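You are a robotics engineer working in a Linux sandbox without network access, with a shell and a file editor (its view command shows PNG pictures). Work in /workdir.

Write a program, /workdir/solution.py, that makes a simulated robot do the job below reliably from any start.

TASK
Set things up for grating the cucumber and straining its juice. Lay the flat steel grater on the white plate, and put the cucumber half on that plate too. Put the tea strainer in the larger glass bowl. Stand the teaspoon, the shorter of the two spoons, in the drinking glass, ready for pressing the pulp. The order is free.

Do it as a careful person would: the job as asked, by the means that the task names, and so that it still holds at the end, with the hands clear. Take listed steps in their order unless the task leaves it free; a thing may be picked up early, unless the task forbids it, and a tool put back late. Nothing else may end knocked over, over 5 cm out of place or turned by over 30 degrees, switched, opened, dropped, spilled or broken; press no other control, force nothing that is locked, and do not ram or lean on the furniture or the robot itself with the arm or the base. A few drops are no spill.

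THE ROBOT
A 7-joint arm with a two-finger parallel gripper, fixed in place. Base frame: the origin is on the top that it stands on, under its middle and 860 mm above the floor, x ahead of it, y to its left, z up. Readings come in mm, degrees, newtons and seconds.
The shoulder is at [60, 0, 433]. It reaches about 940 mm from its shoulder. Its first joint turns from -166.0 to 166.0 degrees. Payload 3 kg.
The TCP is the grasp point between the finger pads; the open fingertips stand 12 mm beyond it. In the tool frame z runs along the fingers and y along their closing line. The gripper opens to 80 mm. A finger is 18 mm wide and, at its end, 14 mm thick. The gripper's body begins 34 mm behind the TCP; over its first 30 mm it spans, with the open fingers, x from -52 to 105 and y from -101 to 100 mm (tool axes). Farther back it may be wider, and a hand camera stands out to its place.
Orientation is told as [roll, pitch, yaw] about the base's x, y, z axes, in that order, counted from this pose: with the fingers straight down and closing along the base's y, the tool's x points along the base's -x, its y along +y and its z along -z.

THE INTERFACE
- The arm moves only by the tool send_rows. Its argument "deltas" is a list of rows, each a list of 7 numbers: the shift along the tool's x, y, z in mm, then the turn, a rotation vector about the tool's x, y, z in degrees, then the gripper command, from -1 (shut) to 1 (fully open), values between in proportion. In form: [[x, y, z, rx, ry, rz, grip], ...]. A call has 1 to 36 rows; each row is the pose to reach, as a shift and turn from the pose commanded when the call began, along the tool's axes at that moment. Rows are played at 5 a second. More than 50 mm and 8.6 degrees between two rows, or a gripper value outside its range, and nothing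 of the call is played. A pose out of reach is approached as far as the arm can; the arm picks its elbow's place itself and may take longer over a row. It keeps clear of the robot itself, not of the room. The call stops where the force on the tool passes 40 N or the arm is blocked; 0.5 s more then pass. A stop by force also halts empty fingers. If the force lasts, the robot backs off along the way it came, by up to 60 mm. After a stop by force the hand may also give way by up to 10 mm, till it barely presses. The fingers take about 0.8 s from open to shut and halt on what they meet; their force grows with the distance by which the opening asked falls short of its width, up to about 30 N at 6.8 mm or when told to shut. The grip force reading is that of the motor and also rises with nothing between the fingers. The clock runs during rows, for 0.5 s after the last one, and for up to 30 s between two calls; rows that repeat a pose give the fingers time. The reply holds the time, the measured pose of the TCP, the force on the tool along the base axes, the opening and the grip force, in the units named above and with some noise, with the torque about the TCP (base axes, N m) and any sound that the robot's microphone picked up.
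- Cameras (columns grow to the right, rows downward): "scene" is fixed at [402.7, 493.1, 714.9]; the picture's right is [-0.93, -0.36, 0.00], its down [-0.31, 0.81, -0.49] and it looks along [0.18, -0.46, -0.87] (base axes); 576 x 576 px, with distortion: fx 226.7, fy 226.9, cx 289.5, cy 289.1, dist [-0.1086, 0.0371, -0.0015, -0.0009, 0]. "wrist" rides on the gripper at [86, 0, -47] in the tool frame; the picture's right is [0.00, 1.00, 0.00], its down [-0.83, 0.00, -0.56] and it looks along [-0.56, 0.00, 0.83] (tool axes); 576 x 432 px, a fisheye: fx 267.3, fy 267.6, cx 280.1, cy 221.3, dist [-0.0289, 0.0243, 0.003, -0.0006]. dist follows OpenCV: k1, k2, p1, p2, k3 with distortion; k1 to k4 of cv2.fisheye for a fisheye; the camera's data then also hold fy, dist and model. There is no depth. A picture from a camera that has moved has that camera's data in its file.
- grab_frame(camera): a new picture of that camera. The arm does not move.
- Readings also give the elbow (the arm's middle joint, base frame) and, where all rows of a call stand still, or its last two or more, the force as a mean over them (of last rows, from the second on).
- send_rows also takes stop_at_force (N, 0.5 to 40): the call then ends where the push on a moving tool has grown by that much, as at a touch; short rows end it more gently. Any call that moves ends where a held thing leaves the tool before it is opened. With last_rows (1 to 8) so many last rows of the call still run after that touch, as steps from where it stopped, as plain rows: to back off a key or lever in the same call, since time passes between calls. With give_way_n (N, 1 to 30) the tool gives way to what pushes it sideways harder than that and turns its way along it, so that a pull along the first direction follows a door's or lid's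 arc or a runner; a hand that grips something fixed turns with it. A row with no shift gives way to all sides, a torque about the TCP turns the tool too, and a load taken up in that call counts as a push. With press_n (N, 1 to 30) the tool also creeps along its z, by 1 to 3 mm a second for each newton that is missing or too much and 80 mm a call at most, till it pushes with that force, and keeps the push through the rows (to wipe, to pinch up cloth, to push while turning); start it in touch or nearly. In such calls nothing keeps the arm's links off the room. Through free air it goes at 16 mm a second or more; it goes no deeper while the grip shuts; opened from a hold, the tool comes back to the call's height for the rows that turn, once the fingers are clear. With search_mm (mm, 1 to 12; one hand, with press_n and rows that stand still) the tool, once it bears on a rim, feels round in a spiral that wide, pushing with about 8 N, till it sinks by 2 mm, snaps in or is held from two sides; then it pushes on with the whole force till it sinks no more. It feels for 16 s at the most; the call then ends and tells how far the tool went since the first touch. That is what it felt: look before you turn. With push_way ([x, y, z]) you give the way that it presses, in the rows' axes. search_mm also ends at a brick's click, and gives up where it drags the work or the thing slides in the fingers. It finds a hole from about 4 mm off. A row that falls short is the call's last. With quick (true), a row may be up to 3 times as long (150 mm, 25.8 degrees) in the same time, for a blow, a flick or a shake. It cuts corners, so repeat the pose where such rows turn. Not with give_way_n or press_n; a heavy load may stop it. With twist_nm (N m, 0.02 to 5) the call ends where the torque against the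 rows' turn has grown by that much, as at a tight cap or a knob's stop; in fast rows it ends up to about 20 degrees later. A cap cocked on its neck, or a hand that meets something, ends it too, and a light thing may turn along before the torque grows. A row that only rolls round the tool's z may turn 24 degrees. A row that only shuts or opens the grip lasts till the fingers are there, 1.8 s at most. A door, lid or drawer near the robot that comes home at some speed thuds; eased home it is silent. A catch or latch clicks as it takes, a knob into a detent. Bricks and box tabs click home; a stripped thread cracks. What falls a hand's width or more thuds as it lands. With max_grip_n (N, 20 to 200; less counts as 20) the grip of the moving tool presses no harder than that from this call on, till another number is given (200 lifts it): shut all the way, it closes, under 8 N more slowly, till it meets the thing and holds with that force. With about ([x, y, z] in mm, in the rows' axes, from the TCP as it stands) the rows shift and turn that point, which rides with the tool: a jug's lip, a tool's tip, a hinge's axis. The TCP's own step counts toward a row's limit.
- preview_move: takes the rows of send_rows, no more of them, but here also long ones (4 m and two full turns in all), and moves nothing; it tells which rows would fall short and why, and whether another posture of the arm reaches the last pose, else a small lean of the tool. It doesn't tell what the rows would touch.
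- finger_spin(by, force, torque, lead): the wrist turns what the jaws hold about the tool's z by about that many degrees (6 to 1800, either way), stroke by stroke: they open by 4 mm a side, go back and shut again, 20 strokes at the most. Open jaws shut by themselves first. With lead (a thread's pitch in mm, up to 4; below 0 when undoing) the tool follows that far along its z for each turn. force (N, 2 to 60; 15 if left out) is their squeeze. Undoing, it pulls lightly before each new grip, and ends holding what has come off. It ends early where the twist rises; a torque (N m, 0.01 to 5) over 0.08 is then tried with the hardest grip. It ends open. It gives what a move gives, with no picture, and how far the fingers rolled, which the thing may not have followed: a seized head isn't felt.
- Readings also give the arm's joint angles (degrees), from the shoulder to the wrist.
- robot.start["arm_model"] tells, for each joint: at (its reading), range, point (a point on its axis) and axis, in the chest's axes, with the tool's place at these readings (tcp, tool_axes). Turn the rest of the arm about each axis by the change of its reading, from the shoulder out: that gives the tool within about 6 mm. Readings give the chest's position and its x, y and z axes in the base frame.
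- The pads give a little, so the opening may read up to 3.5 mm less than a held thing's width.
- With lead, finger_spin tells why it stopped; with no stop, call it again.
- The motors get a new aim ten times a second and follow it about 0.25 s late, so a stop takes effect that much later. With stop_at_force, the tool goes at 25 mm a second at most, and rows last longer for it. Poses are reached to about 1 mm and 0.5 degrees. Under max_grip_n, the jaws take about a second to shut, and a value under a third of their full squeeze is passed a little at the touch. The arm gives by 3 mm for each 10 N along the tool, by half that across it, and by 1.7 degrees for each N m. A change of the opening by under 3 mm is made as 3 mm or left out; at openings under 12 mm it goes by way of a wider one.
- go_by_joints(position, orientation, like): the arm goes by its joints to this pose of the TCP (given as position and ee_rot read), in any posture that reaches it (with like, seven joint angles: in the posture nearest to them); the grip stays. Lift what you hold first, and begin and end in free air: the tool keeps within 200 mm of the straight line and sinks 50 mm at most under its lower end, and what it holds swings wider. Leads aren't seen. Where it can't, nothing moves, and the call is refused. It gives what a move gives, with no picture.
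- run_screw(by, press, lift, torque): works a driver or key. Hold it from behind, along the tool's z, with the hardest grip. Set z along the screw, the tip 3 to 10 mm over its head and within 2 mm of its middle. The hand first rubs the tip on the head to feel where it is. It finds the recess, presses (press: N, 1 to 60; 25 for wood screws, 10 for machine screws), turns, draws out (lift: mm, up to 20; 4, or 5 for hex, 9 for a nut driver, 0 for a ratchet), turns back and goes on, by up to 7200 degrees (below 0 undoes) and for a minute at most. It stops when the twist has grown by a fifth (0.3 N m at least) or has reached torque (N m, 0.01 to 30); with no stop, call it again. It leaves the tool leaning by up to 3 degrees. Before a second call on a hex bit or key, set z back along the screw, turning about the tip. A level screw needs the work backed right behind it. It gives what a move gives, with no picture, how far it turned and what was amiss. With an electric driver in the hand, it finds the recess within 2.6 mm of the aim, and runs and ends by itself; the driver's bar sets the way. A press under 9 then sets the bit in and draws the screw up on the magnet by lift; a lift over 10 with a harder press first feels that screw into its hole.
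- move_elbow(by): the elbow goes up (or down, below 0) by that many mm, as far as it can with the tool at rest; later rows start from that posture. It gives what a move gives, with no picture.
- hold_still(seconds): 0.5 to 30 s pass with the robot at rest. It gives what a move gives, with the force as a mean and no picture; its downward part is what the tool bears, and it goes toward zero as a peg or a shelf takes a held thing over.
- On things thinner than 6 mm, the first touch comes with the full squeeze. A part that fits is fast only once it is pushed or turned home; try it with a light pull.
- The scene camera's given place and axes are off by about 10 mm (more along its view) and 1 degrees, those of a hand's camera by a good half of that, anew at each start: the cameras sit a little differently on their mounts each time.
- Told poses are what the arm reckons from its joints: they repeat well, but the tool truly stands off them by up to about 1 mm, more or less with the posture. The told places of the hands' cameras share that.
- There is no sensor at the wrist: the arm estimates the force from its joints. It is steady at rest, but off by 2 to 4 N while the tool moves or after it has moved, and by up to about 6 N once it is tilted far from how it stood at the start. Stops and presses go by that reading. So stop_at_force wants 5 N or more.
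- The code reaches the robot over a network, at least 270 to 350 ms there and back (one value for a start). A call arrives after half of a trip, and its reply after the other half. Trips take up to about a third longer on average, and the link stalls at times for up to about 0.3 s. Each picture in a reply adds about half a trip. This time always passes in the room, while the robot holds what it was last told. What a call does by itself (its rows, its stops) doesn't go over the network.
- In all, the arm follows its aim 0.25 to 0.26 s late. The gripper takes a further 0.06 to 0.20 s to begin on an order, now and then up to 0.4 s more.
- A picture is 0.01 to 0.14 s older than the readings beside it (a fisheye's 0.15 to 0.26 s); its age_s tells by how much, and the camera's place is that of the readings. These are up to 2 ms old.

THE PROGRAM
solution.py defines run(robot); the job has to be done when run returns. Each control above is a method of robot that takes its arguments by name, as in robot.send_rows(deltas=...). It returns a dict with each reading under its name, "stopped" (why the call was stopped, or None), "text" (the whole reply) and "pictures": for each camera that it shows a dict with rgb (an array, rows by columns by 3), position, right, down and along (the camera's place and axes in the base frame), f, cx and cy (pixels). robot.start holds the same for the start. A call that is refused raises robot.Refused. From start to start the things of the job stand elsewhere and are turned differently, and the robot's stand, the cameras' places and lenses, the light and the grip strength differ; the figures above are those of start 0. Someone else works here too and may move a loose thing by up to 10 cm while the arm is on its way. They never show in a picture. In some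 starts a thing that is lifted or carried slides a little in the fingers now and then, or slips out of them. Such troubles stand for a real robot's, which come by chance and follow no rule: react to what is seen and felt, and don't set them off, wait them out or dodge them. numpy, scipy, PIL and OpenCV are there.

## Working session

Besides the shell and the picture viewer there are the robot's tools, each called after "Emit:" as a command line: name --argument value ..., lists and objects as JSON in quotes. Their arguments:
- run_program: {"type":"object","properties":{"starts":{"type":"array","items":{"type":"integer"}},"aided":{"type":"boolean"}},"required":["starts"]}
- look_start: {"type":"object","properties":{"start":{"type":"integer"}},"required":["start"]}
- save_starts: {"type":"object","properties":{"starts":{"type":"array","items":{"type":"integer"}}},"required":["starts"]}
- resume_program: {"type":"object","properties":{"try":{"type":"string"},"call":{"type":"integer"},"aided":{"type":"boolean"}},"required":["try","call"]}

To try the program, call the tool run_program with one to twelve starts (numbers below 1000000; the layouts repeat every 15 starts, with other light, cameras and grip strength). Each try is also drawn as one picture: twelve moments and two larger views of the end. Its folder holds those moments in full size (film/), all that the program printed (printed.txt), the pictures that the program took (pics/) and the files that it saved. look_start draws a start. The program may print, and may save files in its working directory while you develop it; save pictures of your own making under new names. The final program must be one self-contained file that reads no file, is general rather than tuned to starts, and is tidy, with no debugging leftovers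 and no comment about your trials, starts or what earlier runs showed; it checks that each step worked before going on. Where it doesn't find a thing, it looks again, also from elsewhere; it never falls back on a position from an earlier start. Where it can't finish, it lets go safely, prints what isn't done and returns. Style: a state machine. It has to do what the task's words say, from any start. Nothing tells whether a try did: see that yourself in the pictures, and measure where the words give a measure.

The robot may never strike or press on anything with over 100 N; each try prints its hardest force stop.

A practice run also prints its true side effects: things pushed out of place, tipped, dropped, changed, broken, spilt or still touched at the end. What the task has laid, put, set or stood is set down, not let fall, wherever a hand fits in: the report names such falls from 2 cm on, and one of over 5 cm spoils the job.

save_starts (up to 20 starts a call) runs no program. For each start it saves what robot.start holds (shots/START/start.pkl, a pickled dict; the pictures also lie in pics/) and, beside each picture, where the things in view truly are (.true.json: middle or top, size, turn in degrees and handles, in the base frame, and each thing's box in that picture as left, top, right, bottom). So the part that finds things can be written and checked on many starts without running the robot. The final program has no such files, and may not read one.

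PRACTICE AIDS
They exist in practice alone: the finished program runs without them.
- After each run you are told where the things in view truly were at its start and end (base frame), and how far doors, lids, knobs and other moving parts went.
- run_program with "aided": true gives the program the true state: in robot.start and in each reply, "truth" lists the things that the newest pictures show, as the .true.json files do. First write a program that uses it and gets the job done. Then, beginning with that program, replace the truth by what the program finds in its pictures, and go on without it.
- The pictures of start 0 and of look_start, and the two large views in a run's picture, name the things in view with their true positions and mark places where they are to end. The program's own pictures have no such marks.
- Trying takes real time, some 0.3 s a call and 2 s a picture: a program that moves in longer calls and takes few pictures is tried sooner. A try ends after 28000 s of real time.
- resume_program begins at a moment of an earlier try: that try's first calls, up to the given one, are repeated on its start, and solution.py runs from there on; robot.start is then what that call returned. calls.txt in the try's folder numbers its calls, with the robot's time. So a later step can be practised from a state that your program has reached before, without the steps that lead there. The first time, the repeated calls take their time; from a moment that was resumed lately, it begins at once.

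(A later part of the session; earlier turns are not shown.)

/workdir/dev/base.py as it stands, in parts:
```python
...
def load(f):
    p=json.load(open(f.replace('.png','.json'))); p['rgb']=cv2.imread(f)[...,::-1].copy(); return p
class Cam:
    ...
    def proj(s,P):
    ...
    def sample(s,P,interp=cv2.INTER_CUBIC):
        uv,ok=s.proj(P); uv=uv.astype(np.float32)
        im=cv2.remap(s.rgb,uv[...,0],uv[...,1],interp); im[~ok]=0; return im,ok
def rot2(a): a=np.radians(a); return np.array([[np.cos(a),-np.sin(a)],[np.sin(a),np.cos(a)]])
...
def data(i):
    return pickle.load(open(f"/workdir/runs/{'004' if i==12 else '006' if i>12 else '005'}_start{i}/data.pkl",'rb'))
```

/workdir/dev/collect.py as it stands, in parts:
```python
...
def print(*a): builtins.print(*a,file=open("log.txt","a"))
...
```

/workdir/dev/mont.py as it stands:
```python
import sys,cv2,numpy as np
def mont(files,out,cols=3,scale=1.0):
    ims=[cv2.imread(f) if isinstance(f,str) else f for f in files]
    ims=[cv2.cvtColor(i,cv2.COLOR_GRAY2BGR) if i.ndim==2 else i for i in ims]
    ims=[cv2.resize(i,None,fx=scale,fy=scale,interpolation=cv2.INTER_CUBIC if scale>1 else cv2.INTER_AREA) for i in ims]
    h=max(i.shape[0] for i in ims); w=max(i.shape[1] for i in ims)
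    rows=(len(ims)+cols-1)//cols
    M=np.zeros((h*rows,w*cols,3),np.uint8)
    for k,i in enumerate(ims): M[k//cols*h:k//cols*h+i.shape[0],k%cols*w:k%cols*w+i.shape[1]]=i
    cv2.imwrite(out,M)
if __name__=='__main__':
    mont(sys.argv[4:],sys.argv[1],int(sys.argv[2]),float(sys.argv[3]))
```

View /tmp/a.png

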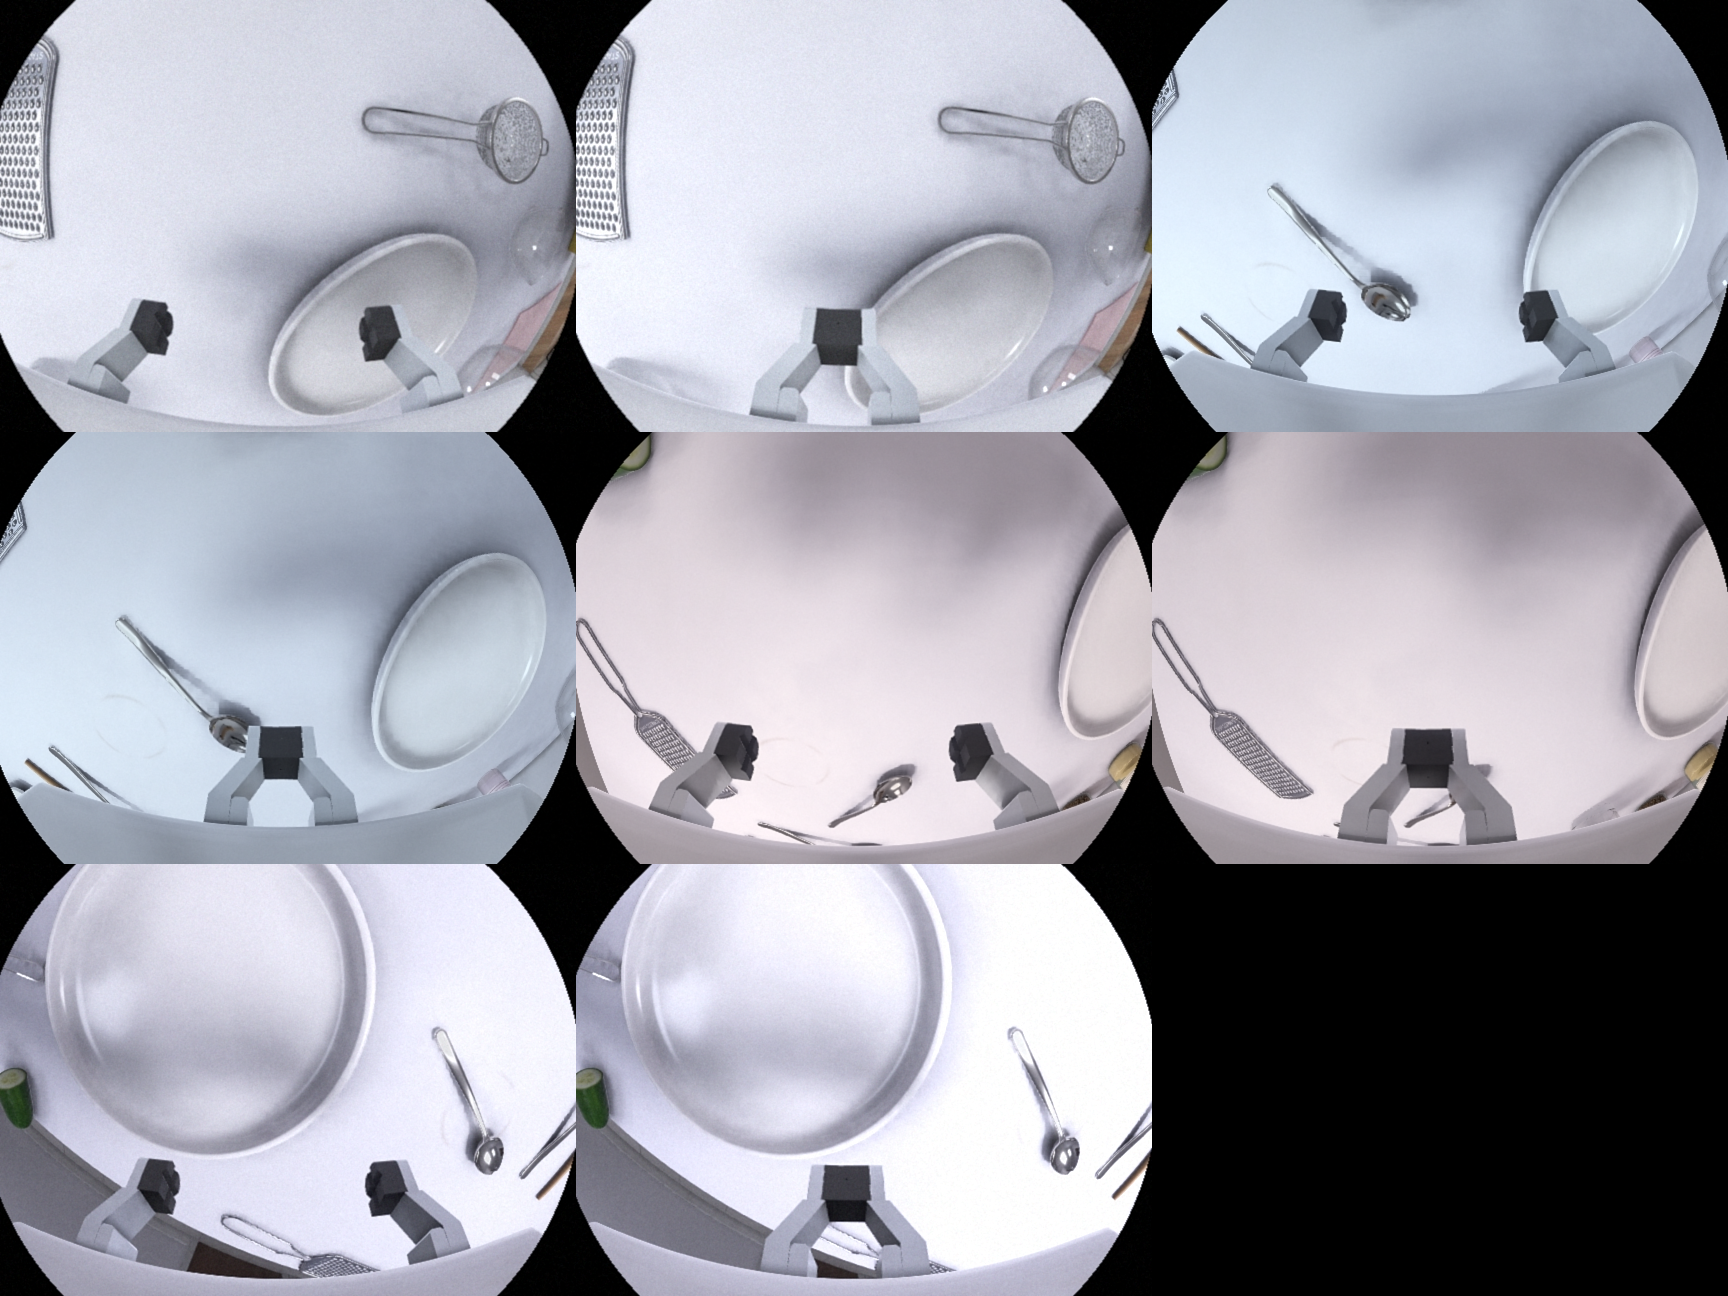

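```bash
cd /workdir/dev && cat > pad.py <<'E'
from base import *
from scipy import ndimage as ni
from scipy.optimize import least_squares
GT=np.load('gt.npy')
def toolcam(s,corr):
    p=dict(s['pic']); M=np.linalg.inv(s['pose'])
    p['position']=M[:3,:3]@p['position']+M[:3,3]
    for k in('right','down','along'): p[k]=M[:3,:3]@p[k]
    return Cam(p,corr)
ims=[];R=[]
for i in range(15):
    S=[s for s in data(i)['shots'] if s['tag']=='ring']
    g=np.max([s['pic']['rgb'].mean(2) for s in S],0).astype(np.float32)
    g=cv2.GaussianBlur(g,(0,0),0.7)
    c=toolcam(S[0],None); 
    if i<2: print(c.C,c.R.round(4))
    out=[]
    for side in(-1,1):
        u=c.proj(np.array([4,side*43.,3]))[0].round().astype(int)
        win=g[u[1]-55:u[1]+55,u[0]-55:u[0]+55]
        lo=cv2.blur(win,(9,9)).min(); hi=np.median(win)
        thr=lo+0.35*(hi-lo)
        m=ni.binary_opening(win<thr,iterations=2); L,n=ni.label(m); k=L[np.unravel_index(cv2.blur(win,(9,9)).argmin(),win.shape)]
        m=L==k; cy,cx=ni.center_of_mass(m); out.append((cx+u[0]-55,cy+u[1]-55,m.sum()))
        v=cv2.cvtColor(win.astype(np.uint8),cv2.COLOR_GRAY2BGR); v[m^ni.binary_erosion(m)]=(0,0,255); ims.append(v)
    R.append((S[0],np.array(out))); print(i,np.round(out,1).tolist(),round(lo),round(hi))
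mont(ims,'/tmp/a.png',8,2)
def res(x): return np.concatenate([(toolcam(s,GT[i,:6]).proj(np.array([[x[0],-x[1],x[2]],[x[0],x[3],x[2]]]))[0]-o[:,:2]).ravel() for i,(s,o) in enumerate(R)])
s=least_squares(res,[4,43,3,43]); print(s.x,s.fun.reshape(-1,4).round(1))
E
python pad.py
```

```text
[ 8.51806564e+01  5.14377796e-03 -4.69228702e+01] [[ 6.000e-04 -8.263e-01 -5.632e-01]
 [ 1.000e+00 -4.000e-04  1.500e-03]
 [-1.500e-03 -5.632e-01  8.263e-01]]
0 [[152.8, 322.2, 1319.0], [378.7, 331.8, 1619.0]] 66 230
[ 85.44985173   0.14548549 -47.09237383] [[-7.000e-04 -8.262e-01 -5.634e-01]
 [ 1.000e+00 -6.000e-04 -4.000e-04]
 [-0.000e+00 -5.634e-01  8.262e-01]]
1 [[153.0, 328.7, 1457.0], [391.0, 336.9, 1785.0]] 55 191
2 [[173.9, 329.8, 1428.0], [397.6, 329.6, 1545.0]] 54 186
3 [[176.3, 310.4, 1128.0], [384.6, 315.0, 1398.0]] 54 204
4 [[160.3, 334.6, 1698.0], [391.3, 333.0, 1584.0]] 60 191
5 [[180.8, 322.6, 1158.0], [390.3, 322.0, 1239.0]] 57 235
6 [[168.7, 322.9, 1661.0], [418.2, 326.5, 2033.0]] 56 225
7 [[171.1, 316.4, 1116.0], [389.0, 321.7, 1495.0]] 51 197
8 [[161.6, 314.1, 1428.0], [393.6, 318.5, 1742.0]] 52 202
9 [[165.1, 334.6, 1792.0], [420.0, 338.0, 2041.0]] 55 218
10 [[152.8, 317.7, 1562.0], [390.1, 317.5, 1407.0]] 52 174
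11 [[161.6, 316.3, 1450.0], [391.6, 319.8, 1778.0]] 47 169
12 [[168.9, 315.7, 1402.0], [400.7, 320.2, 1671.0]] 51 195
13 [[160.3, 316.1, 1225.0], [385.1, 322.7, 1562.0]] 62 227
14 [[150.4, 338.8, 1443.0], [381.7, 345.4, 1669.0]] 63 213
[ 3.76460856 43.16833191  1.16951381 43.80976847] [[-2.2 -0.4 -1.3 -3.6]
 [ 0.2 -0.2  0.3 -4.3]
 [ 0.6  0.2 -0.5 -0.8]
 [-0.9 -0.1 -0.7 -3.8]
 [ 0.4 -1.7  3.2 -0.6]
 [-0.2  1.5 -1.5 -0.8]
 [-2.8  3.9 -0.9 -0.9]
 [ 0.4  5.2 -0.  -0.7]
 [-0.2  2.2 -1.9 -1.8]
 [ 3.9  1.5 -0.5 -3.2]
 [-4.3  2.5  0.3  5.6]
 [ 1.4  1.9  1.2 -2.6]
 [ 0.2  4.2 -0.3 -0.3]
 [ 0.9  2.8  1.3 -2.5]
 [-0.4 -0.6 -1.7 -3.2]]
```

View /tmp/a.png

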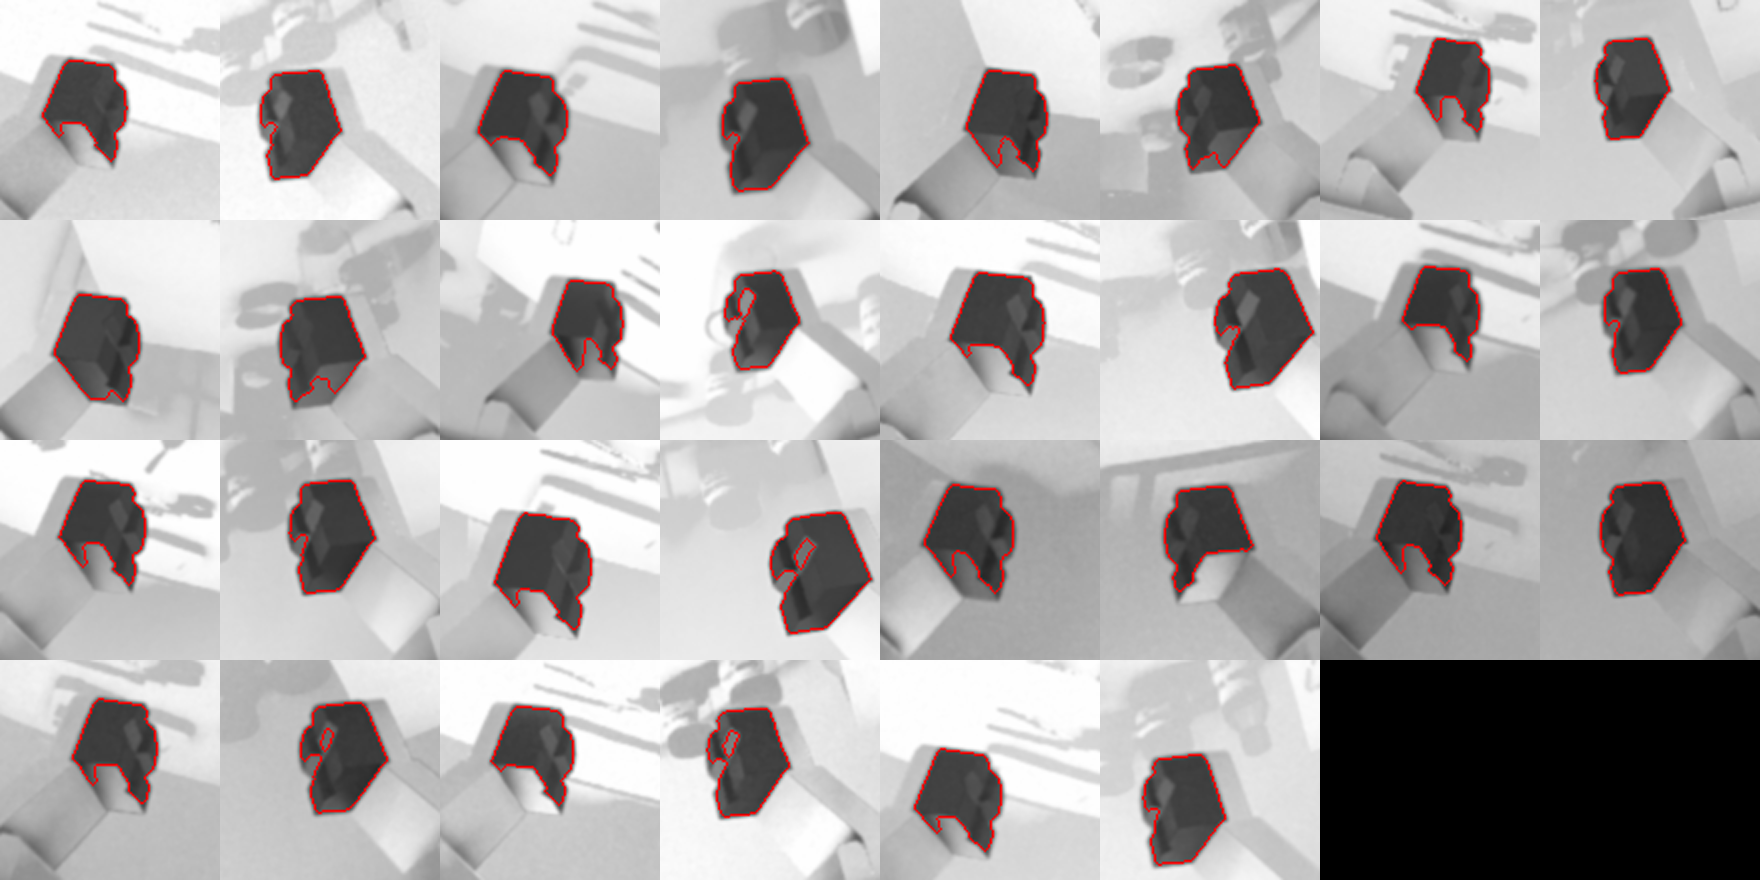

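```bash
cd /workdir/dev && cat >> base.py <<'E'
GT=np.load('/workdir/dev/gt.npy')
def toolcam(s,corr):
    p=dict(s['pic']); M=np.linalg.inv(s['pose'])
    p['position']=M[:3,:3]@p['position']+M[:3,3]
    for k in('right','down','along'): p[k]=M[:3,:3]@p[k]
    return Cam(p,corr)
E
cat > pad2.py <<'E'
from base import *
ims=[];A=[]
ys=np.arange(-75,75,0.1); zs=np.arange(20,-40,-0.1)
P=np.stack(np.broadcast_arrays(9.0,ys[None],zs[:,None]),-1)
for i in range(15):
    S=[s for s in data(i)['shots'] if s['tag'] in('ring','survey')]
    g=np.mean([s['pic']['rgb'] for s in S],0).astype(np.uint8)
    c=toolcam(S[0],GT[i,:6]); c.rgb=g
    im=c.sample(P)[0].mean(2); A.append(im)
    # edges
    o=[]
    for side in(-1,1):
        col=im[:,(side*ys>43)&(side*ys<47)].mean(1); d=-np.gradient(cv2.GaussianBlur(col[:,None],(0,0),3)[:,0]); k=d[:150].argmax(); o.append(zs[k])
        row=im[(zs>-3)&(zs<8)].mean(0); d=side*np.gradient(cv2.GaussianBlur(row[:,None],(0,0),3)[:,0]); d[(side*ys<45)|(side*ys>55)]=0; o.append(ys[d.argmax()])
    print(i,np.round(o,1),S[0]['width'])
M=np.mean(A,0).astype(np.uint8); M=cv2.cvtColor(M,cv2.COLOR_GRAY2BGR)
for y in range(-70,75,10): cv2.putText(M,str(y),(int((y+75)*10),10),0,0.4,(0,0,255)); M[:,int((y+75)*10),2]=200
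for z in range(-30,20,10): cv2.putText(M,str(z),(0,int((20-z)*10)),0,0.4,(0,0,255)); M[int((20-z)*10),:,2]=200
cv2.imwrite('/tmp/a.png',M)
E
python pad2.py
```

```text
0 [  8.  -47.8   8.   49.5] 80.0
1 [  7.7 -49.    7.7  48.7] 80.0
2 [  8.9 -49.1   9.1  49.9] 79.9
3 [  8.1 -48.2   8.2  49.7] 79.9
4 [  8.7 -49.    8.7  48. ] 80.0
5 [  9.5 -48.4   9.6  50. ] 80.1
6 [  9.4 -48.2   9.4  50.3] 80.0
7 [  9.9 -49.7   9.5  49.6] 79.9
8 [  9.2 -49.3   9.3  50.3] 80.0
9 [  8.6 -50.6   8.9  49.9] 80.0
10 [  9.6 -47.7   9.8  50.1] 80.1
11 [  9.2 -49.9   9.1  49.2] 80.2
12 [  9.8 -49.5   9.9  49.9] 79.9
13 [  9.  -49.9   8.9  48.5] 80.1
14 [  8.1 -48.6   8.3  49.6] 80.0
```

View /tmp/a.png

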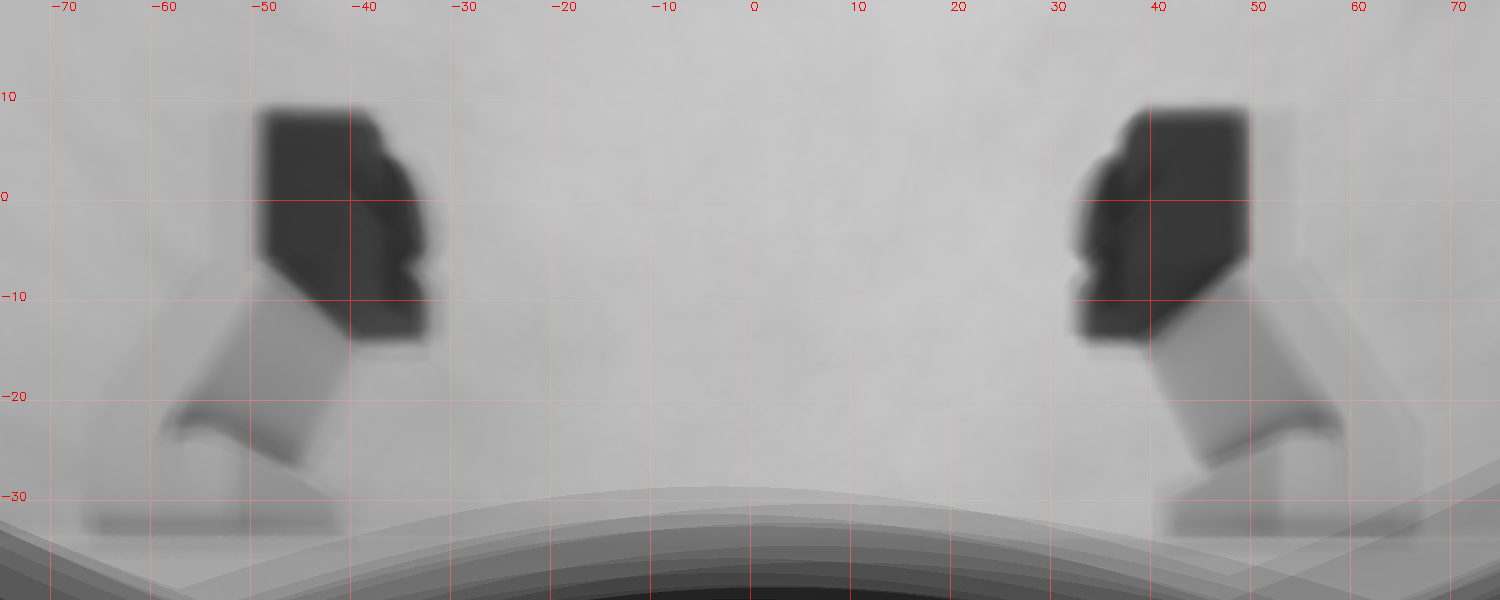

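```bash
cd /workdir/dev && cat >> NOTES.tmp <<'E'
E
rm NOTES.tmp
cat >> base.py <<'E'
def views(name,maxd=330,starts=range(15)):
    out=[]
    for i in starts:
        D=data(i)
        for s in D['shots']:
            if s['tag'] in('scene','fingers'): continue
            t=[t for t in s['truth'] if t['name']==name]
            if not t: continue
            c=Cam(s['pic'],GT[i,:6]); ce=np.array(t[0]['centre'])
            uv,ok=c.proj(ce)
            if np.linalg.norm(ce-c.C)<maxd and ok and uv[1]<280: out.append((i,c,t[0]))
    return out
def toworld(t,P):
    Q=np.array(P,float); Q[...,:2]=Q[...,:2]@rot2(t['yaw']).T+t['centre'][:2]; return Q
def gridlines(M,xs,ys,step=10):
    M=cv2.cvtColor(M,cv2.COLOR_GRAY2BGR) if M.ndim==2 else M.copy()
    for x in range(int(np.ceil(xs.min()/step))*step,int(xs.max()),step):
        k=abs(xs-x).argmin(); M[::4,k]=(0,0,255); cv2.putText(M,str(x),(k+1,10),0,0.35,(0,0,255))
    for y in range(int(np.ceil(ys.min()/step))*step,int(ys.max()),step):
        k=abs(ys-y).argmin(); M[k,::4]=(0,0,255); cv2.putText(M,str(y),(0,k-1),0,0.35,(0,0,255))
    return M
E
cat > shape.py <<'E'
from base import *
def top(name,xs,ys,z,swap=False,maxd=260):
    P=np.stack(np.broadcast_arrays(xs[None],ys[:,None],z(xs)[None] if callable(z) else z),-1)
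    if swap: P=P[...,[1,0,2]]*[-1,1,1]
    A=0;N=0
    for i,c,t in views(name,maxd):
        W=toworld(t,P); im,ok=c.sample(W); ok&=c.proj(W)[0][...,1]<285; g=im.mean(2); g=g/np.median(g[ok])*190; A=A+g*ok; N=N+ok
    return gridlines(np.clip(A/np.maximum(N,1),0,255).astype(np.uint8),xs,ys)
if __name__=='__main__':
    r=lambda a,b: np.arange(a,b,0.2*np.sign(b-a))
    ims=[top('teaspoon',r(-135,135),r(22,-22),7.),top('spoon',r(-135,135),r(25,-25),9.),top('grater',r(-135,135),r(42,-42),3.,True),top('tea strainer',r(-135,135),r(42,-42),lambda x:np.interp(x,[-92,20,92],[3,35,47])),top('cucumber half',r(-135,135),r(30,-30),20.)]
    cv2.imwrite('/tmp/a.png',np.vstack(ims))
E
python shape.py; python -c "
from base import *
print(sorted({t['name'] for i in range(15) for s in data(i)['shots'] for t in s['truth']}))
for i in range(15): print(i,[ (data(i)['T'][n]['tilt'],data(i)['T'][n]['size'],data(i)['T'][n]['foot_top_z']) for n in ('cucumber half','teaspoon','grater')])"
```

```text
['bag of cotton pads', 'brown sugar jar', 'clay mask jar', 'coffee jar', 'cotton pad', 'cucumber half', 'dip dish', 'dish brush', 'face cloth', 'gram flour jar', 'grater', 'green clay jar', 'honey jar', 'kettle', 'kettle base', 'kettle base cord', 'kettle base plug', 'kettle lid', 'kettle switch', 'kitchen scale', 'kitchen scale tare button', 'large glass bowl', 'lid', 'mask brush', 'oats jar', 'oil dropper bottle', 'plate', 'rice flour jar', 'rose water bottle', 'small glass bowl', 'sponge', 'spoon', 'tea strainer', 'teaspoon', 'tumbler', 'turmeric jar']
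0 [(3, [71.0, 41.0, 41.0], [-3.0, 42.0]), (0, [140.0, 29.0, 14.0], [0.0, 14.0]), (0, [69.0, 249.0, 6.0], [-1.0, 5.0])]
1 [(3, [71.0, 41.0, 41.0], [-3.0, 42.0]), (0, [140.0, 29.0, 14.0], [0.0, 14.0]), (0, [69.0, 249.0, 6.0], [-1.0, 5.0])]
2 [(3, [71.0, 41.0, 41.0], [-3.0, 42.0]), (0, [140.0, 29.0, 14.0], [0.0, 14.0]), (0, [69.0, 249.0, 6.0], [-1.0, 5.0])]
3 [(3, [71.0, 41.0, 41.0], [-3.0, 42.0]), (0, [140.0, 29.0, 14.0], [0.0, 14.0]), (0, [69.0, 249.0, 6.0], [-1.0, 5.0])]
4 [(3, [71.0, 41.0, 41.0], [-3.0, 42.0]), (0, [140.0, 29.0, 14.0], [0.0, 14.0]), (0, [69.0, 249.0, 6.0], [-1.0, 5.0])]
5 [(3, [71.0, 41.0, 41.0], [-3.0, 42.0]), (0, [140.0, 29.0, 14.0], [0.0, 14.0]), (0, [69.0, 249.0, 6.0], [-1.0, 5.0])]
6 [(3, [71.0, 41.0, 41.0], [-3.0, 42.0]), (0, [140.0, 29.0, 14.0], [0.0, 14.0]), (0, [69.0, 249.0, 6.0], [-1.0, 5.0])]
7 [(3, [71.0, 41.0, 41.0], [-3.0, 42.0]), (0, [140.0, 29.0, 14.0], [0.0, 14.0]), (0, [69.0, 249.0, 6.0], [-1.0, 5.0])]
8 [(3, [71.0, 41.0, 41.0], [-3.0, 42.0]), (0, [140.0, 29.0, 14.0], [0.0, 14.0]), (0, [69.0, 249.0, 6.0], [-1.0, 5.0])]
9 [(3, [71.0, 41.0, 41.0], [-3.0, 42.0]), (0, [140.0, 29.0, 14.0], [0.0, 14.0]), (0, [69.0, 249.0, 6.0], [-1.0, 5.0])]
10 [(3, [71.0, 41.0, 41.0], [-3.0, 42.0]), (0, [140.0, 29.0, 14.0], [0.0, 14.0]), (0, [69.0, 249.0, 6.0], [-1.0, 5.0])]
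11 [(3, [71.0, 41.0, 41.0], [-3.0, 42.0]), (0, [140.0, 29.0, 14.0], [0.0, 14.0]), (0, [69.0, 249.0, 6.0], [-1.0, 5.0])]
12 [(3, [71.0, 41.0, 41.0], [-3.0, 42.0]), (0, [140.0, 29.0, 14.0], [0.0, 14.0]), (0, [69.0, 249.0, 6.0], [-1.0, 5.0])]
13 [(3, [71.0, 41.0, 41.0], [-3.0, 42.0]), (0, [140.0, 29.0, 14.0], [0.0, 14.0]), (0, [69.0, 249.0, 6.0], [-1.0, 5.0])]
14 [(3, [71.0, 41.0, 41.0], [-3.0, 42.0]), (0, [140.0, 29.0, 14.0], [0.0, 14.0]), (0, [69.0, 249.0, 6.0], [-1.0, 5.0])]
```

View /tmp/a.png

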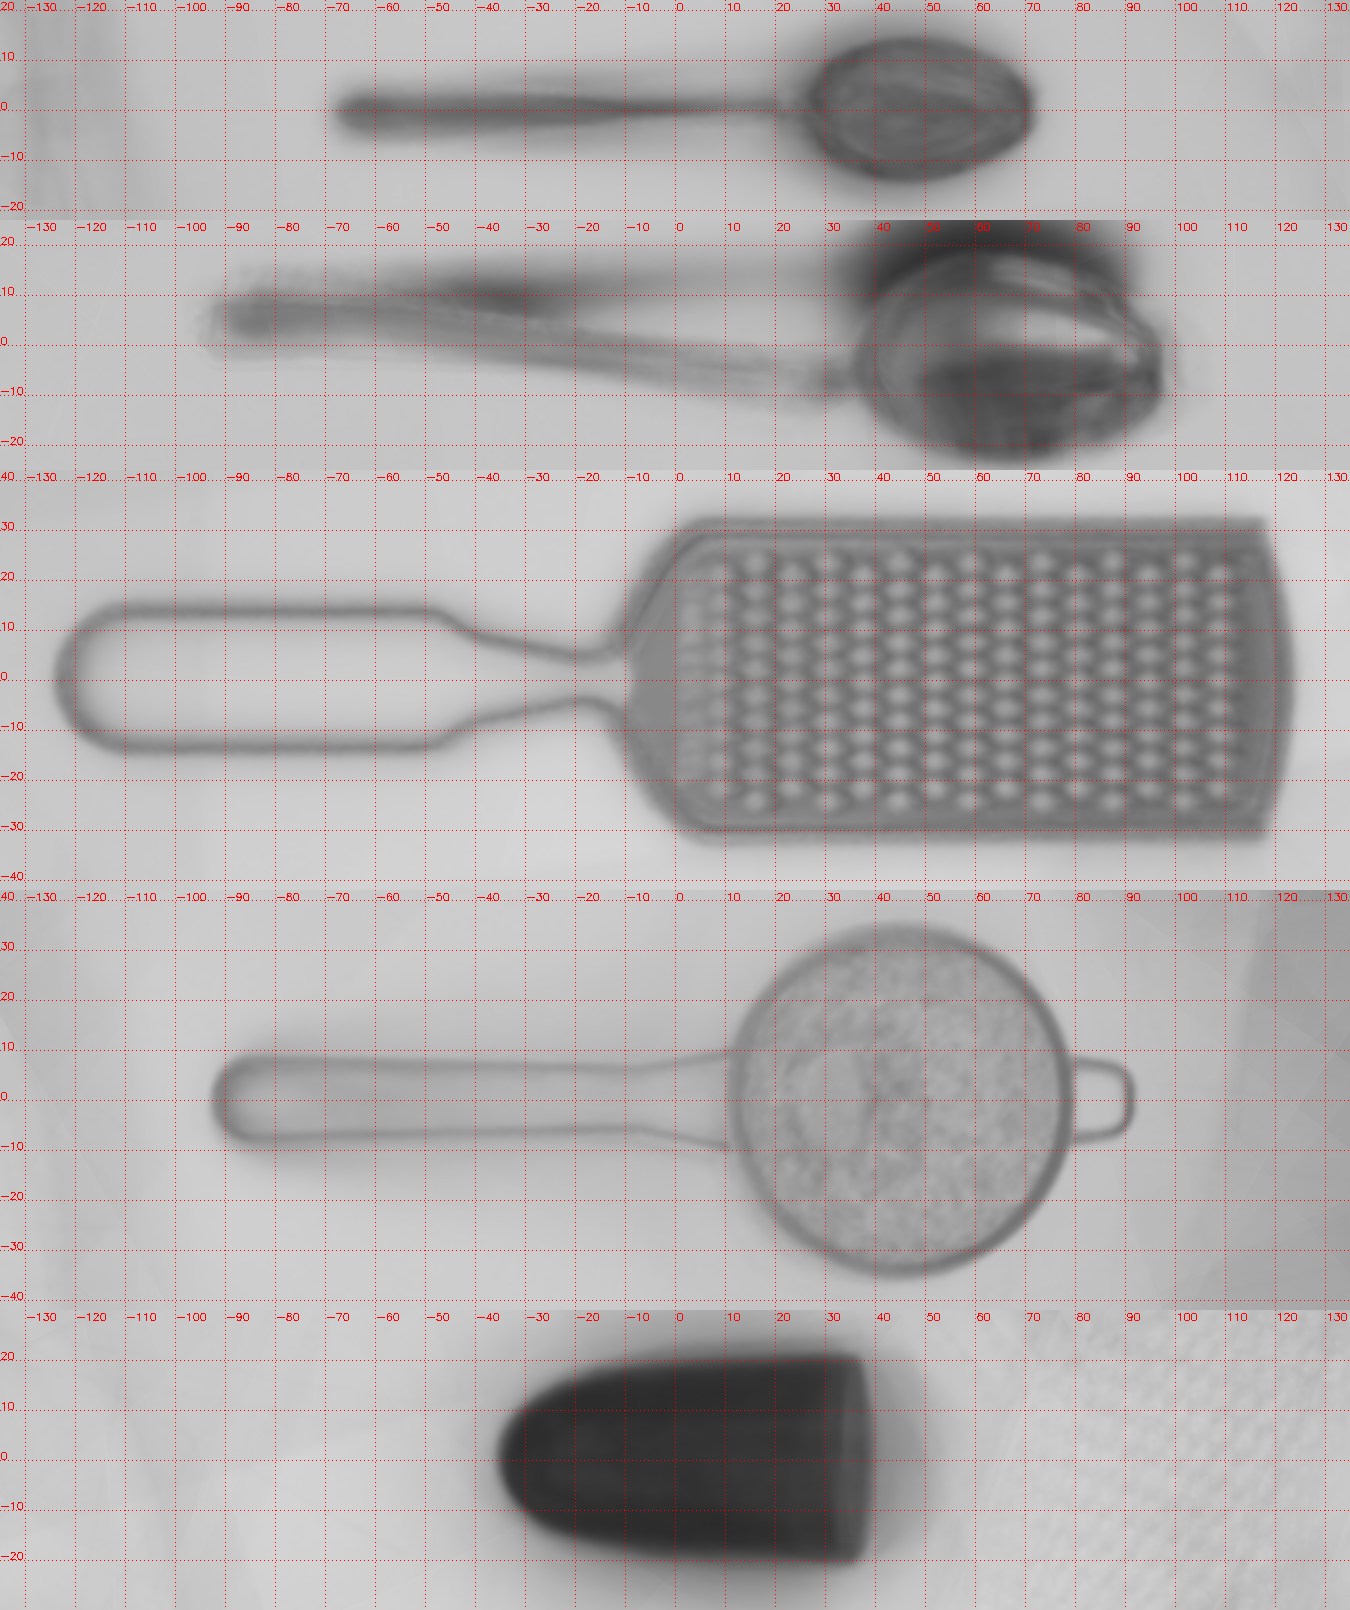

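```bash
cd /workdir/dev && cat > shape2.py <<'E'
from base import *
def side(name,xs,zs,y=0,swap=False,maxd=450,mins=0.6):
    A=0;N=0;n=0
    for i,c,t in views(name,maxd):
        d=(c.C-t['centre']); l=d[:2]@rot2(t['yaw'])
        if swap: l=np.array([l[1],-l[0]])
        if abs(l[1])/d[2]<mins: continue
        P=np.stack(np.broadcast_arrays(xs[None],y*np.sign(l[1]),zs[:,None]),-1)
        if swap: P=P[...,[1,0,2]]*[-1,1,1]
        W=toworld(t,P); im,ok=c.sample(W); ok&=c.proj(W)[0][...,1]<285
        if ok.mean()<.3: continue
        g=im.mean(2); g=g/np.median(g[ok])*190; A=A+g*ok; N=N+ok; n+=1
    print(name,n)
    return gridlines(np.clip(A/np.maximum(N,1)*1.6-100,0,255).astype(np.uint8),xs,zs)
def section(name,rs,zs,maxd=400):
    A=0;N=0
    for i,c,t in views(name,maxd)[::2]:
        g=cv2.GaussianBlur(c.rgb.astype(np.float32).mean(2),(0,0),0.7); e=np.hypot(cv2.Sobel(g,-1,1,0),cv2.Sobel(g,-1,0,1))/g; e=np.minimum(e,0.5)
        for a in range(0,360,12):
            P=np.stack(np.broadcast_arrays(rs[None]*np.cos(np.radians(a)),rs[None]*np.sin(np.radians(a)),zs[:,None]),-1)+np.array(t['centre'])*[1,1,0]
            uv,ok=c.proj(P); ok&=uv[...,1]<285; uv=uv.astype(np.float32); A=A+cv2.remap(e,uv[...,0],uv[...,1],1)*ok; N=N+ok
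    M=A/N; M=(M-M.min())/np.ptp(M)*255; M=cv2.resize(M,None,fx=2.5,fy=2.5)
    return gridlines(M.astype(np.uint8),np.linspace(rs[0],rs[-1],M.shape[1]),np.linspace(zs[0],zs[-1],M.shape[0]))
r=lambda a,b,s=0.2: np.arange(a,b,s*np.sign(b-a))
ims=[side('teaspoon',r(-135,135),r(30,-10)),side('spoon',r(-135,135),r(30,-10)),side('grater',r(-135,135),r(15,-10),13.5,True),side('tea strainer',r(-135,135),r(60,-10),0),side('tea strainer',r(-135,135),r(60,-10),7)]
cv2.imwrite('/tmp/a.png',np.vstack(ims))
mont([section('plate',r(0,125,.5),r(35,-5,.5)),section('large glass bowl',r(0,100,.5),r(85,-5,.5)),section('tumbler',r(0,60,.5),r(105,-5,.5)),section('small glass bowl',r(0,70,.5),r(65,-5,.5),500)],'/tmp/b.png',2,1)
E
python shape2.py
```

```text
teaspoon 25
spoon 42
grater 20
tea strainer 28
tea strainer 28/workdir/dev/shape2.py:18: RuntimeWarning: divide by zero encountered in divide
  g=cv2.GaussianBlur(c.rgb.astype(np.float32).mean(2),(0,0),0.7); e=np.hypot(cv2.Sobel(g,-1,1,0),cv2.Sobel(g,-1,0,1))/g; e=np.minimum(e,0.5)
/workdir/dev/shape2.py:18: RuntimeWarning: invalid value encountered in divide
  g=cv2.GaussianBlur(c.rgb.astype(np.float32).mean(2),(0,0),0.7); e=np.hypot(cv2.Sobel(g,-1,1,0),cv2.Sobel(g,-1,0,1))/g; e=np.minimum(e,0.5)
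```

View /tmp/a.png

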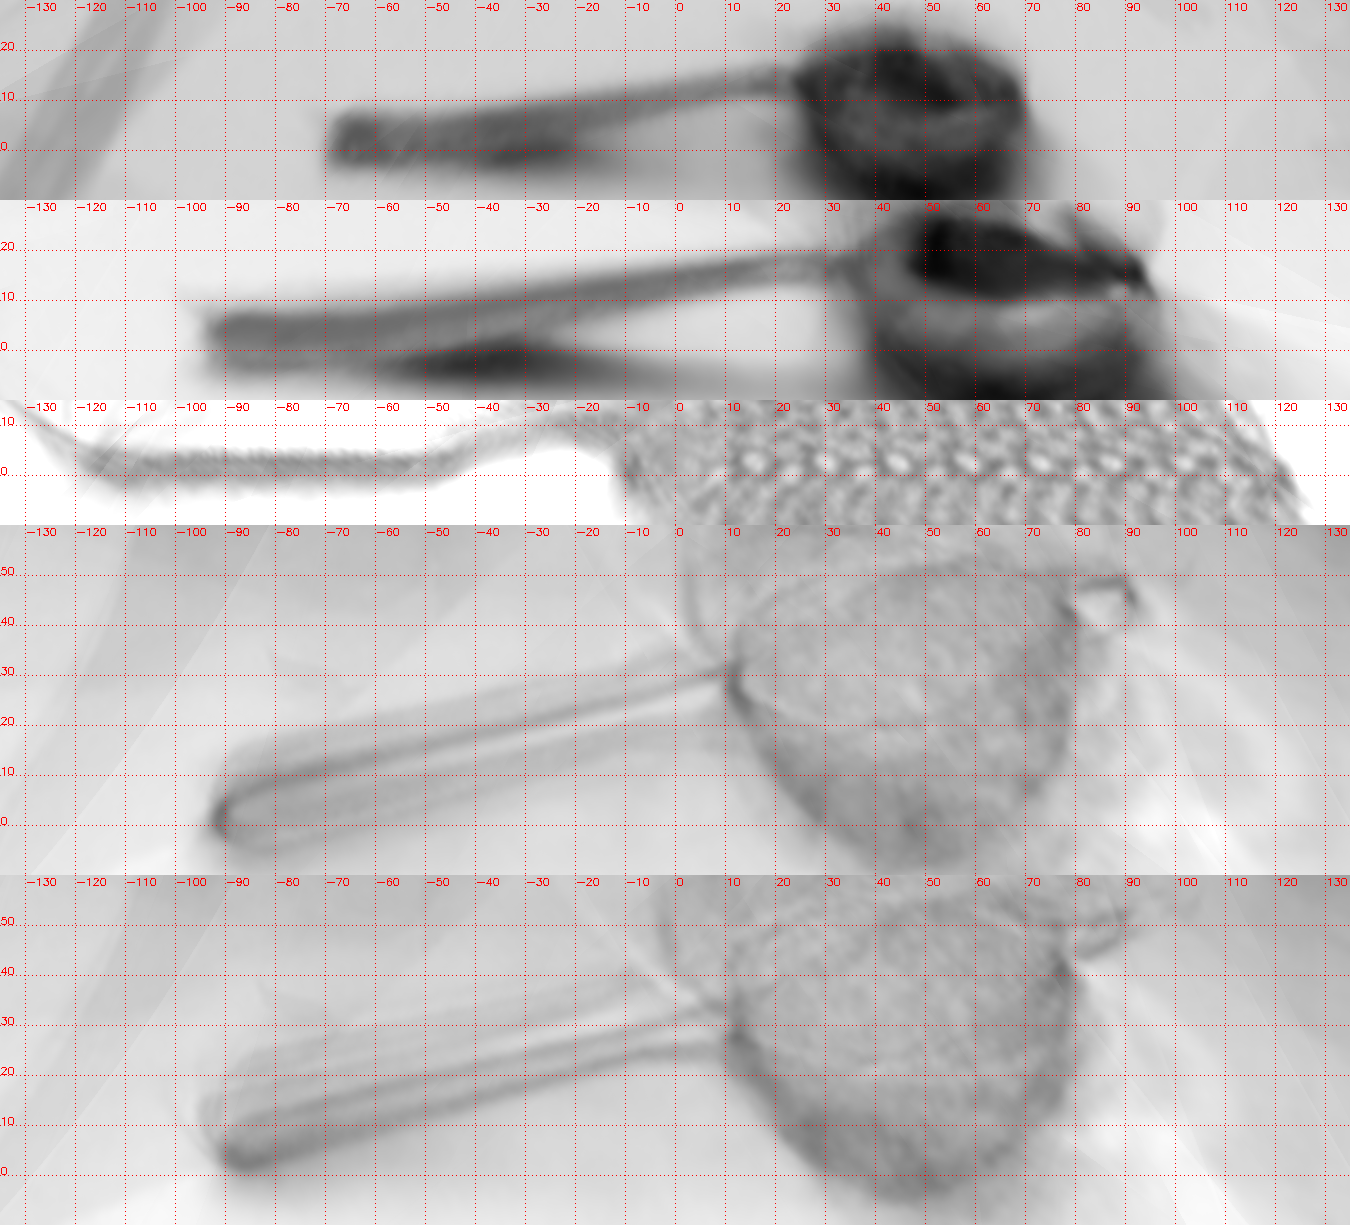

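View /tmp/b.png

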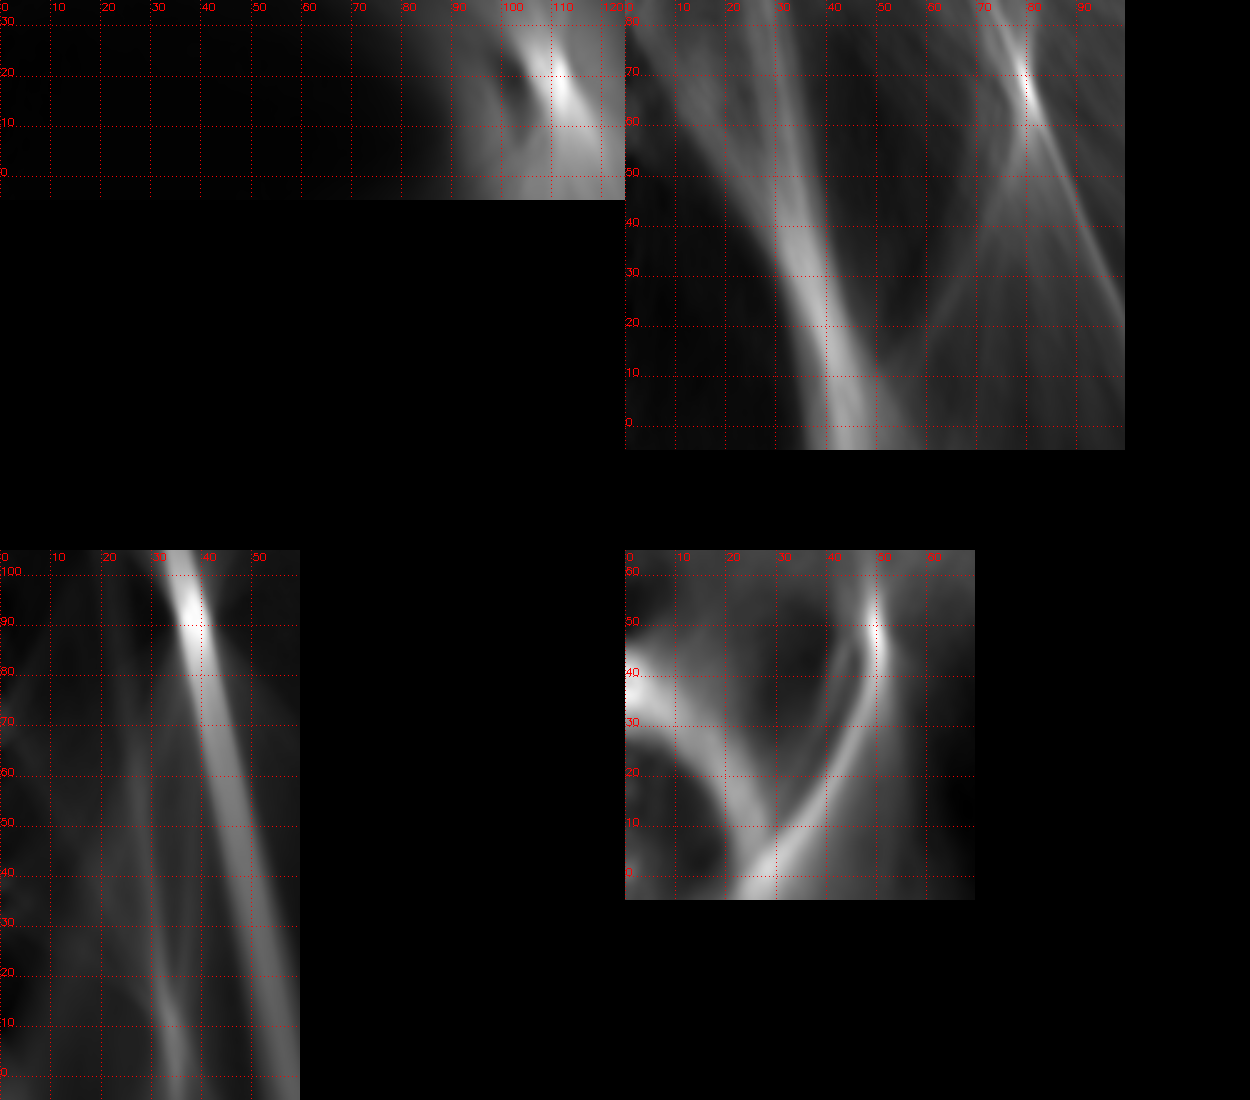

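```bash
cd /workdir/dev
cat > lay.py <<'E'
from base import *
from collections import defaultdict
R=defaultdict(list)
for i in range(15):
    D=data(i); M=np.linalg.inv(D['table']); T={}
    for s in [D['start']]+D['shots']:
        for t in s['truth']: T.setdefault(t['name'],t)
    for n,t in T.items(): R[n].append((i,(M[:3,:3]@t['centre']+M[:3,3])[:2].round(),t['size'],t['foot_top_z']))
for n,L in sorted(R.items()):
    P=np.array([l[1] for l in L]); print(n,len(L),L[0][2],L[0][3],'x',P[:,0].min(),P[:,0].max(),'y',P[:,1].min(),P[:,1].max())
for n in('rose water bottle','tumbler','large glass bowl','small glass bowl','oil dropper bottle','bag of cotton pads'): print(n,[(l[0],*l[1].astype(int).tolist()) for l in R[n]])
E
python lay.py
```

```text
Traceback (most recent call last):
  File "/workdir/dev/lay.py", line 8, in <module>
    for n,t in T.items(): R[n].append((i,(M[:3,:3]@t['centre']+M[:3,3])[:2].round(),t['size'],t['foot_top_z']))
                                                                                    ~^^^^^^^^
KeyError: 'size'
```

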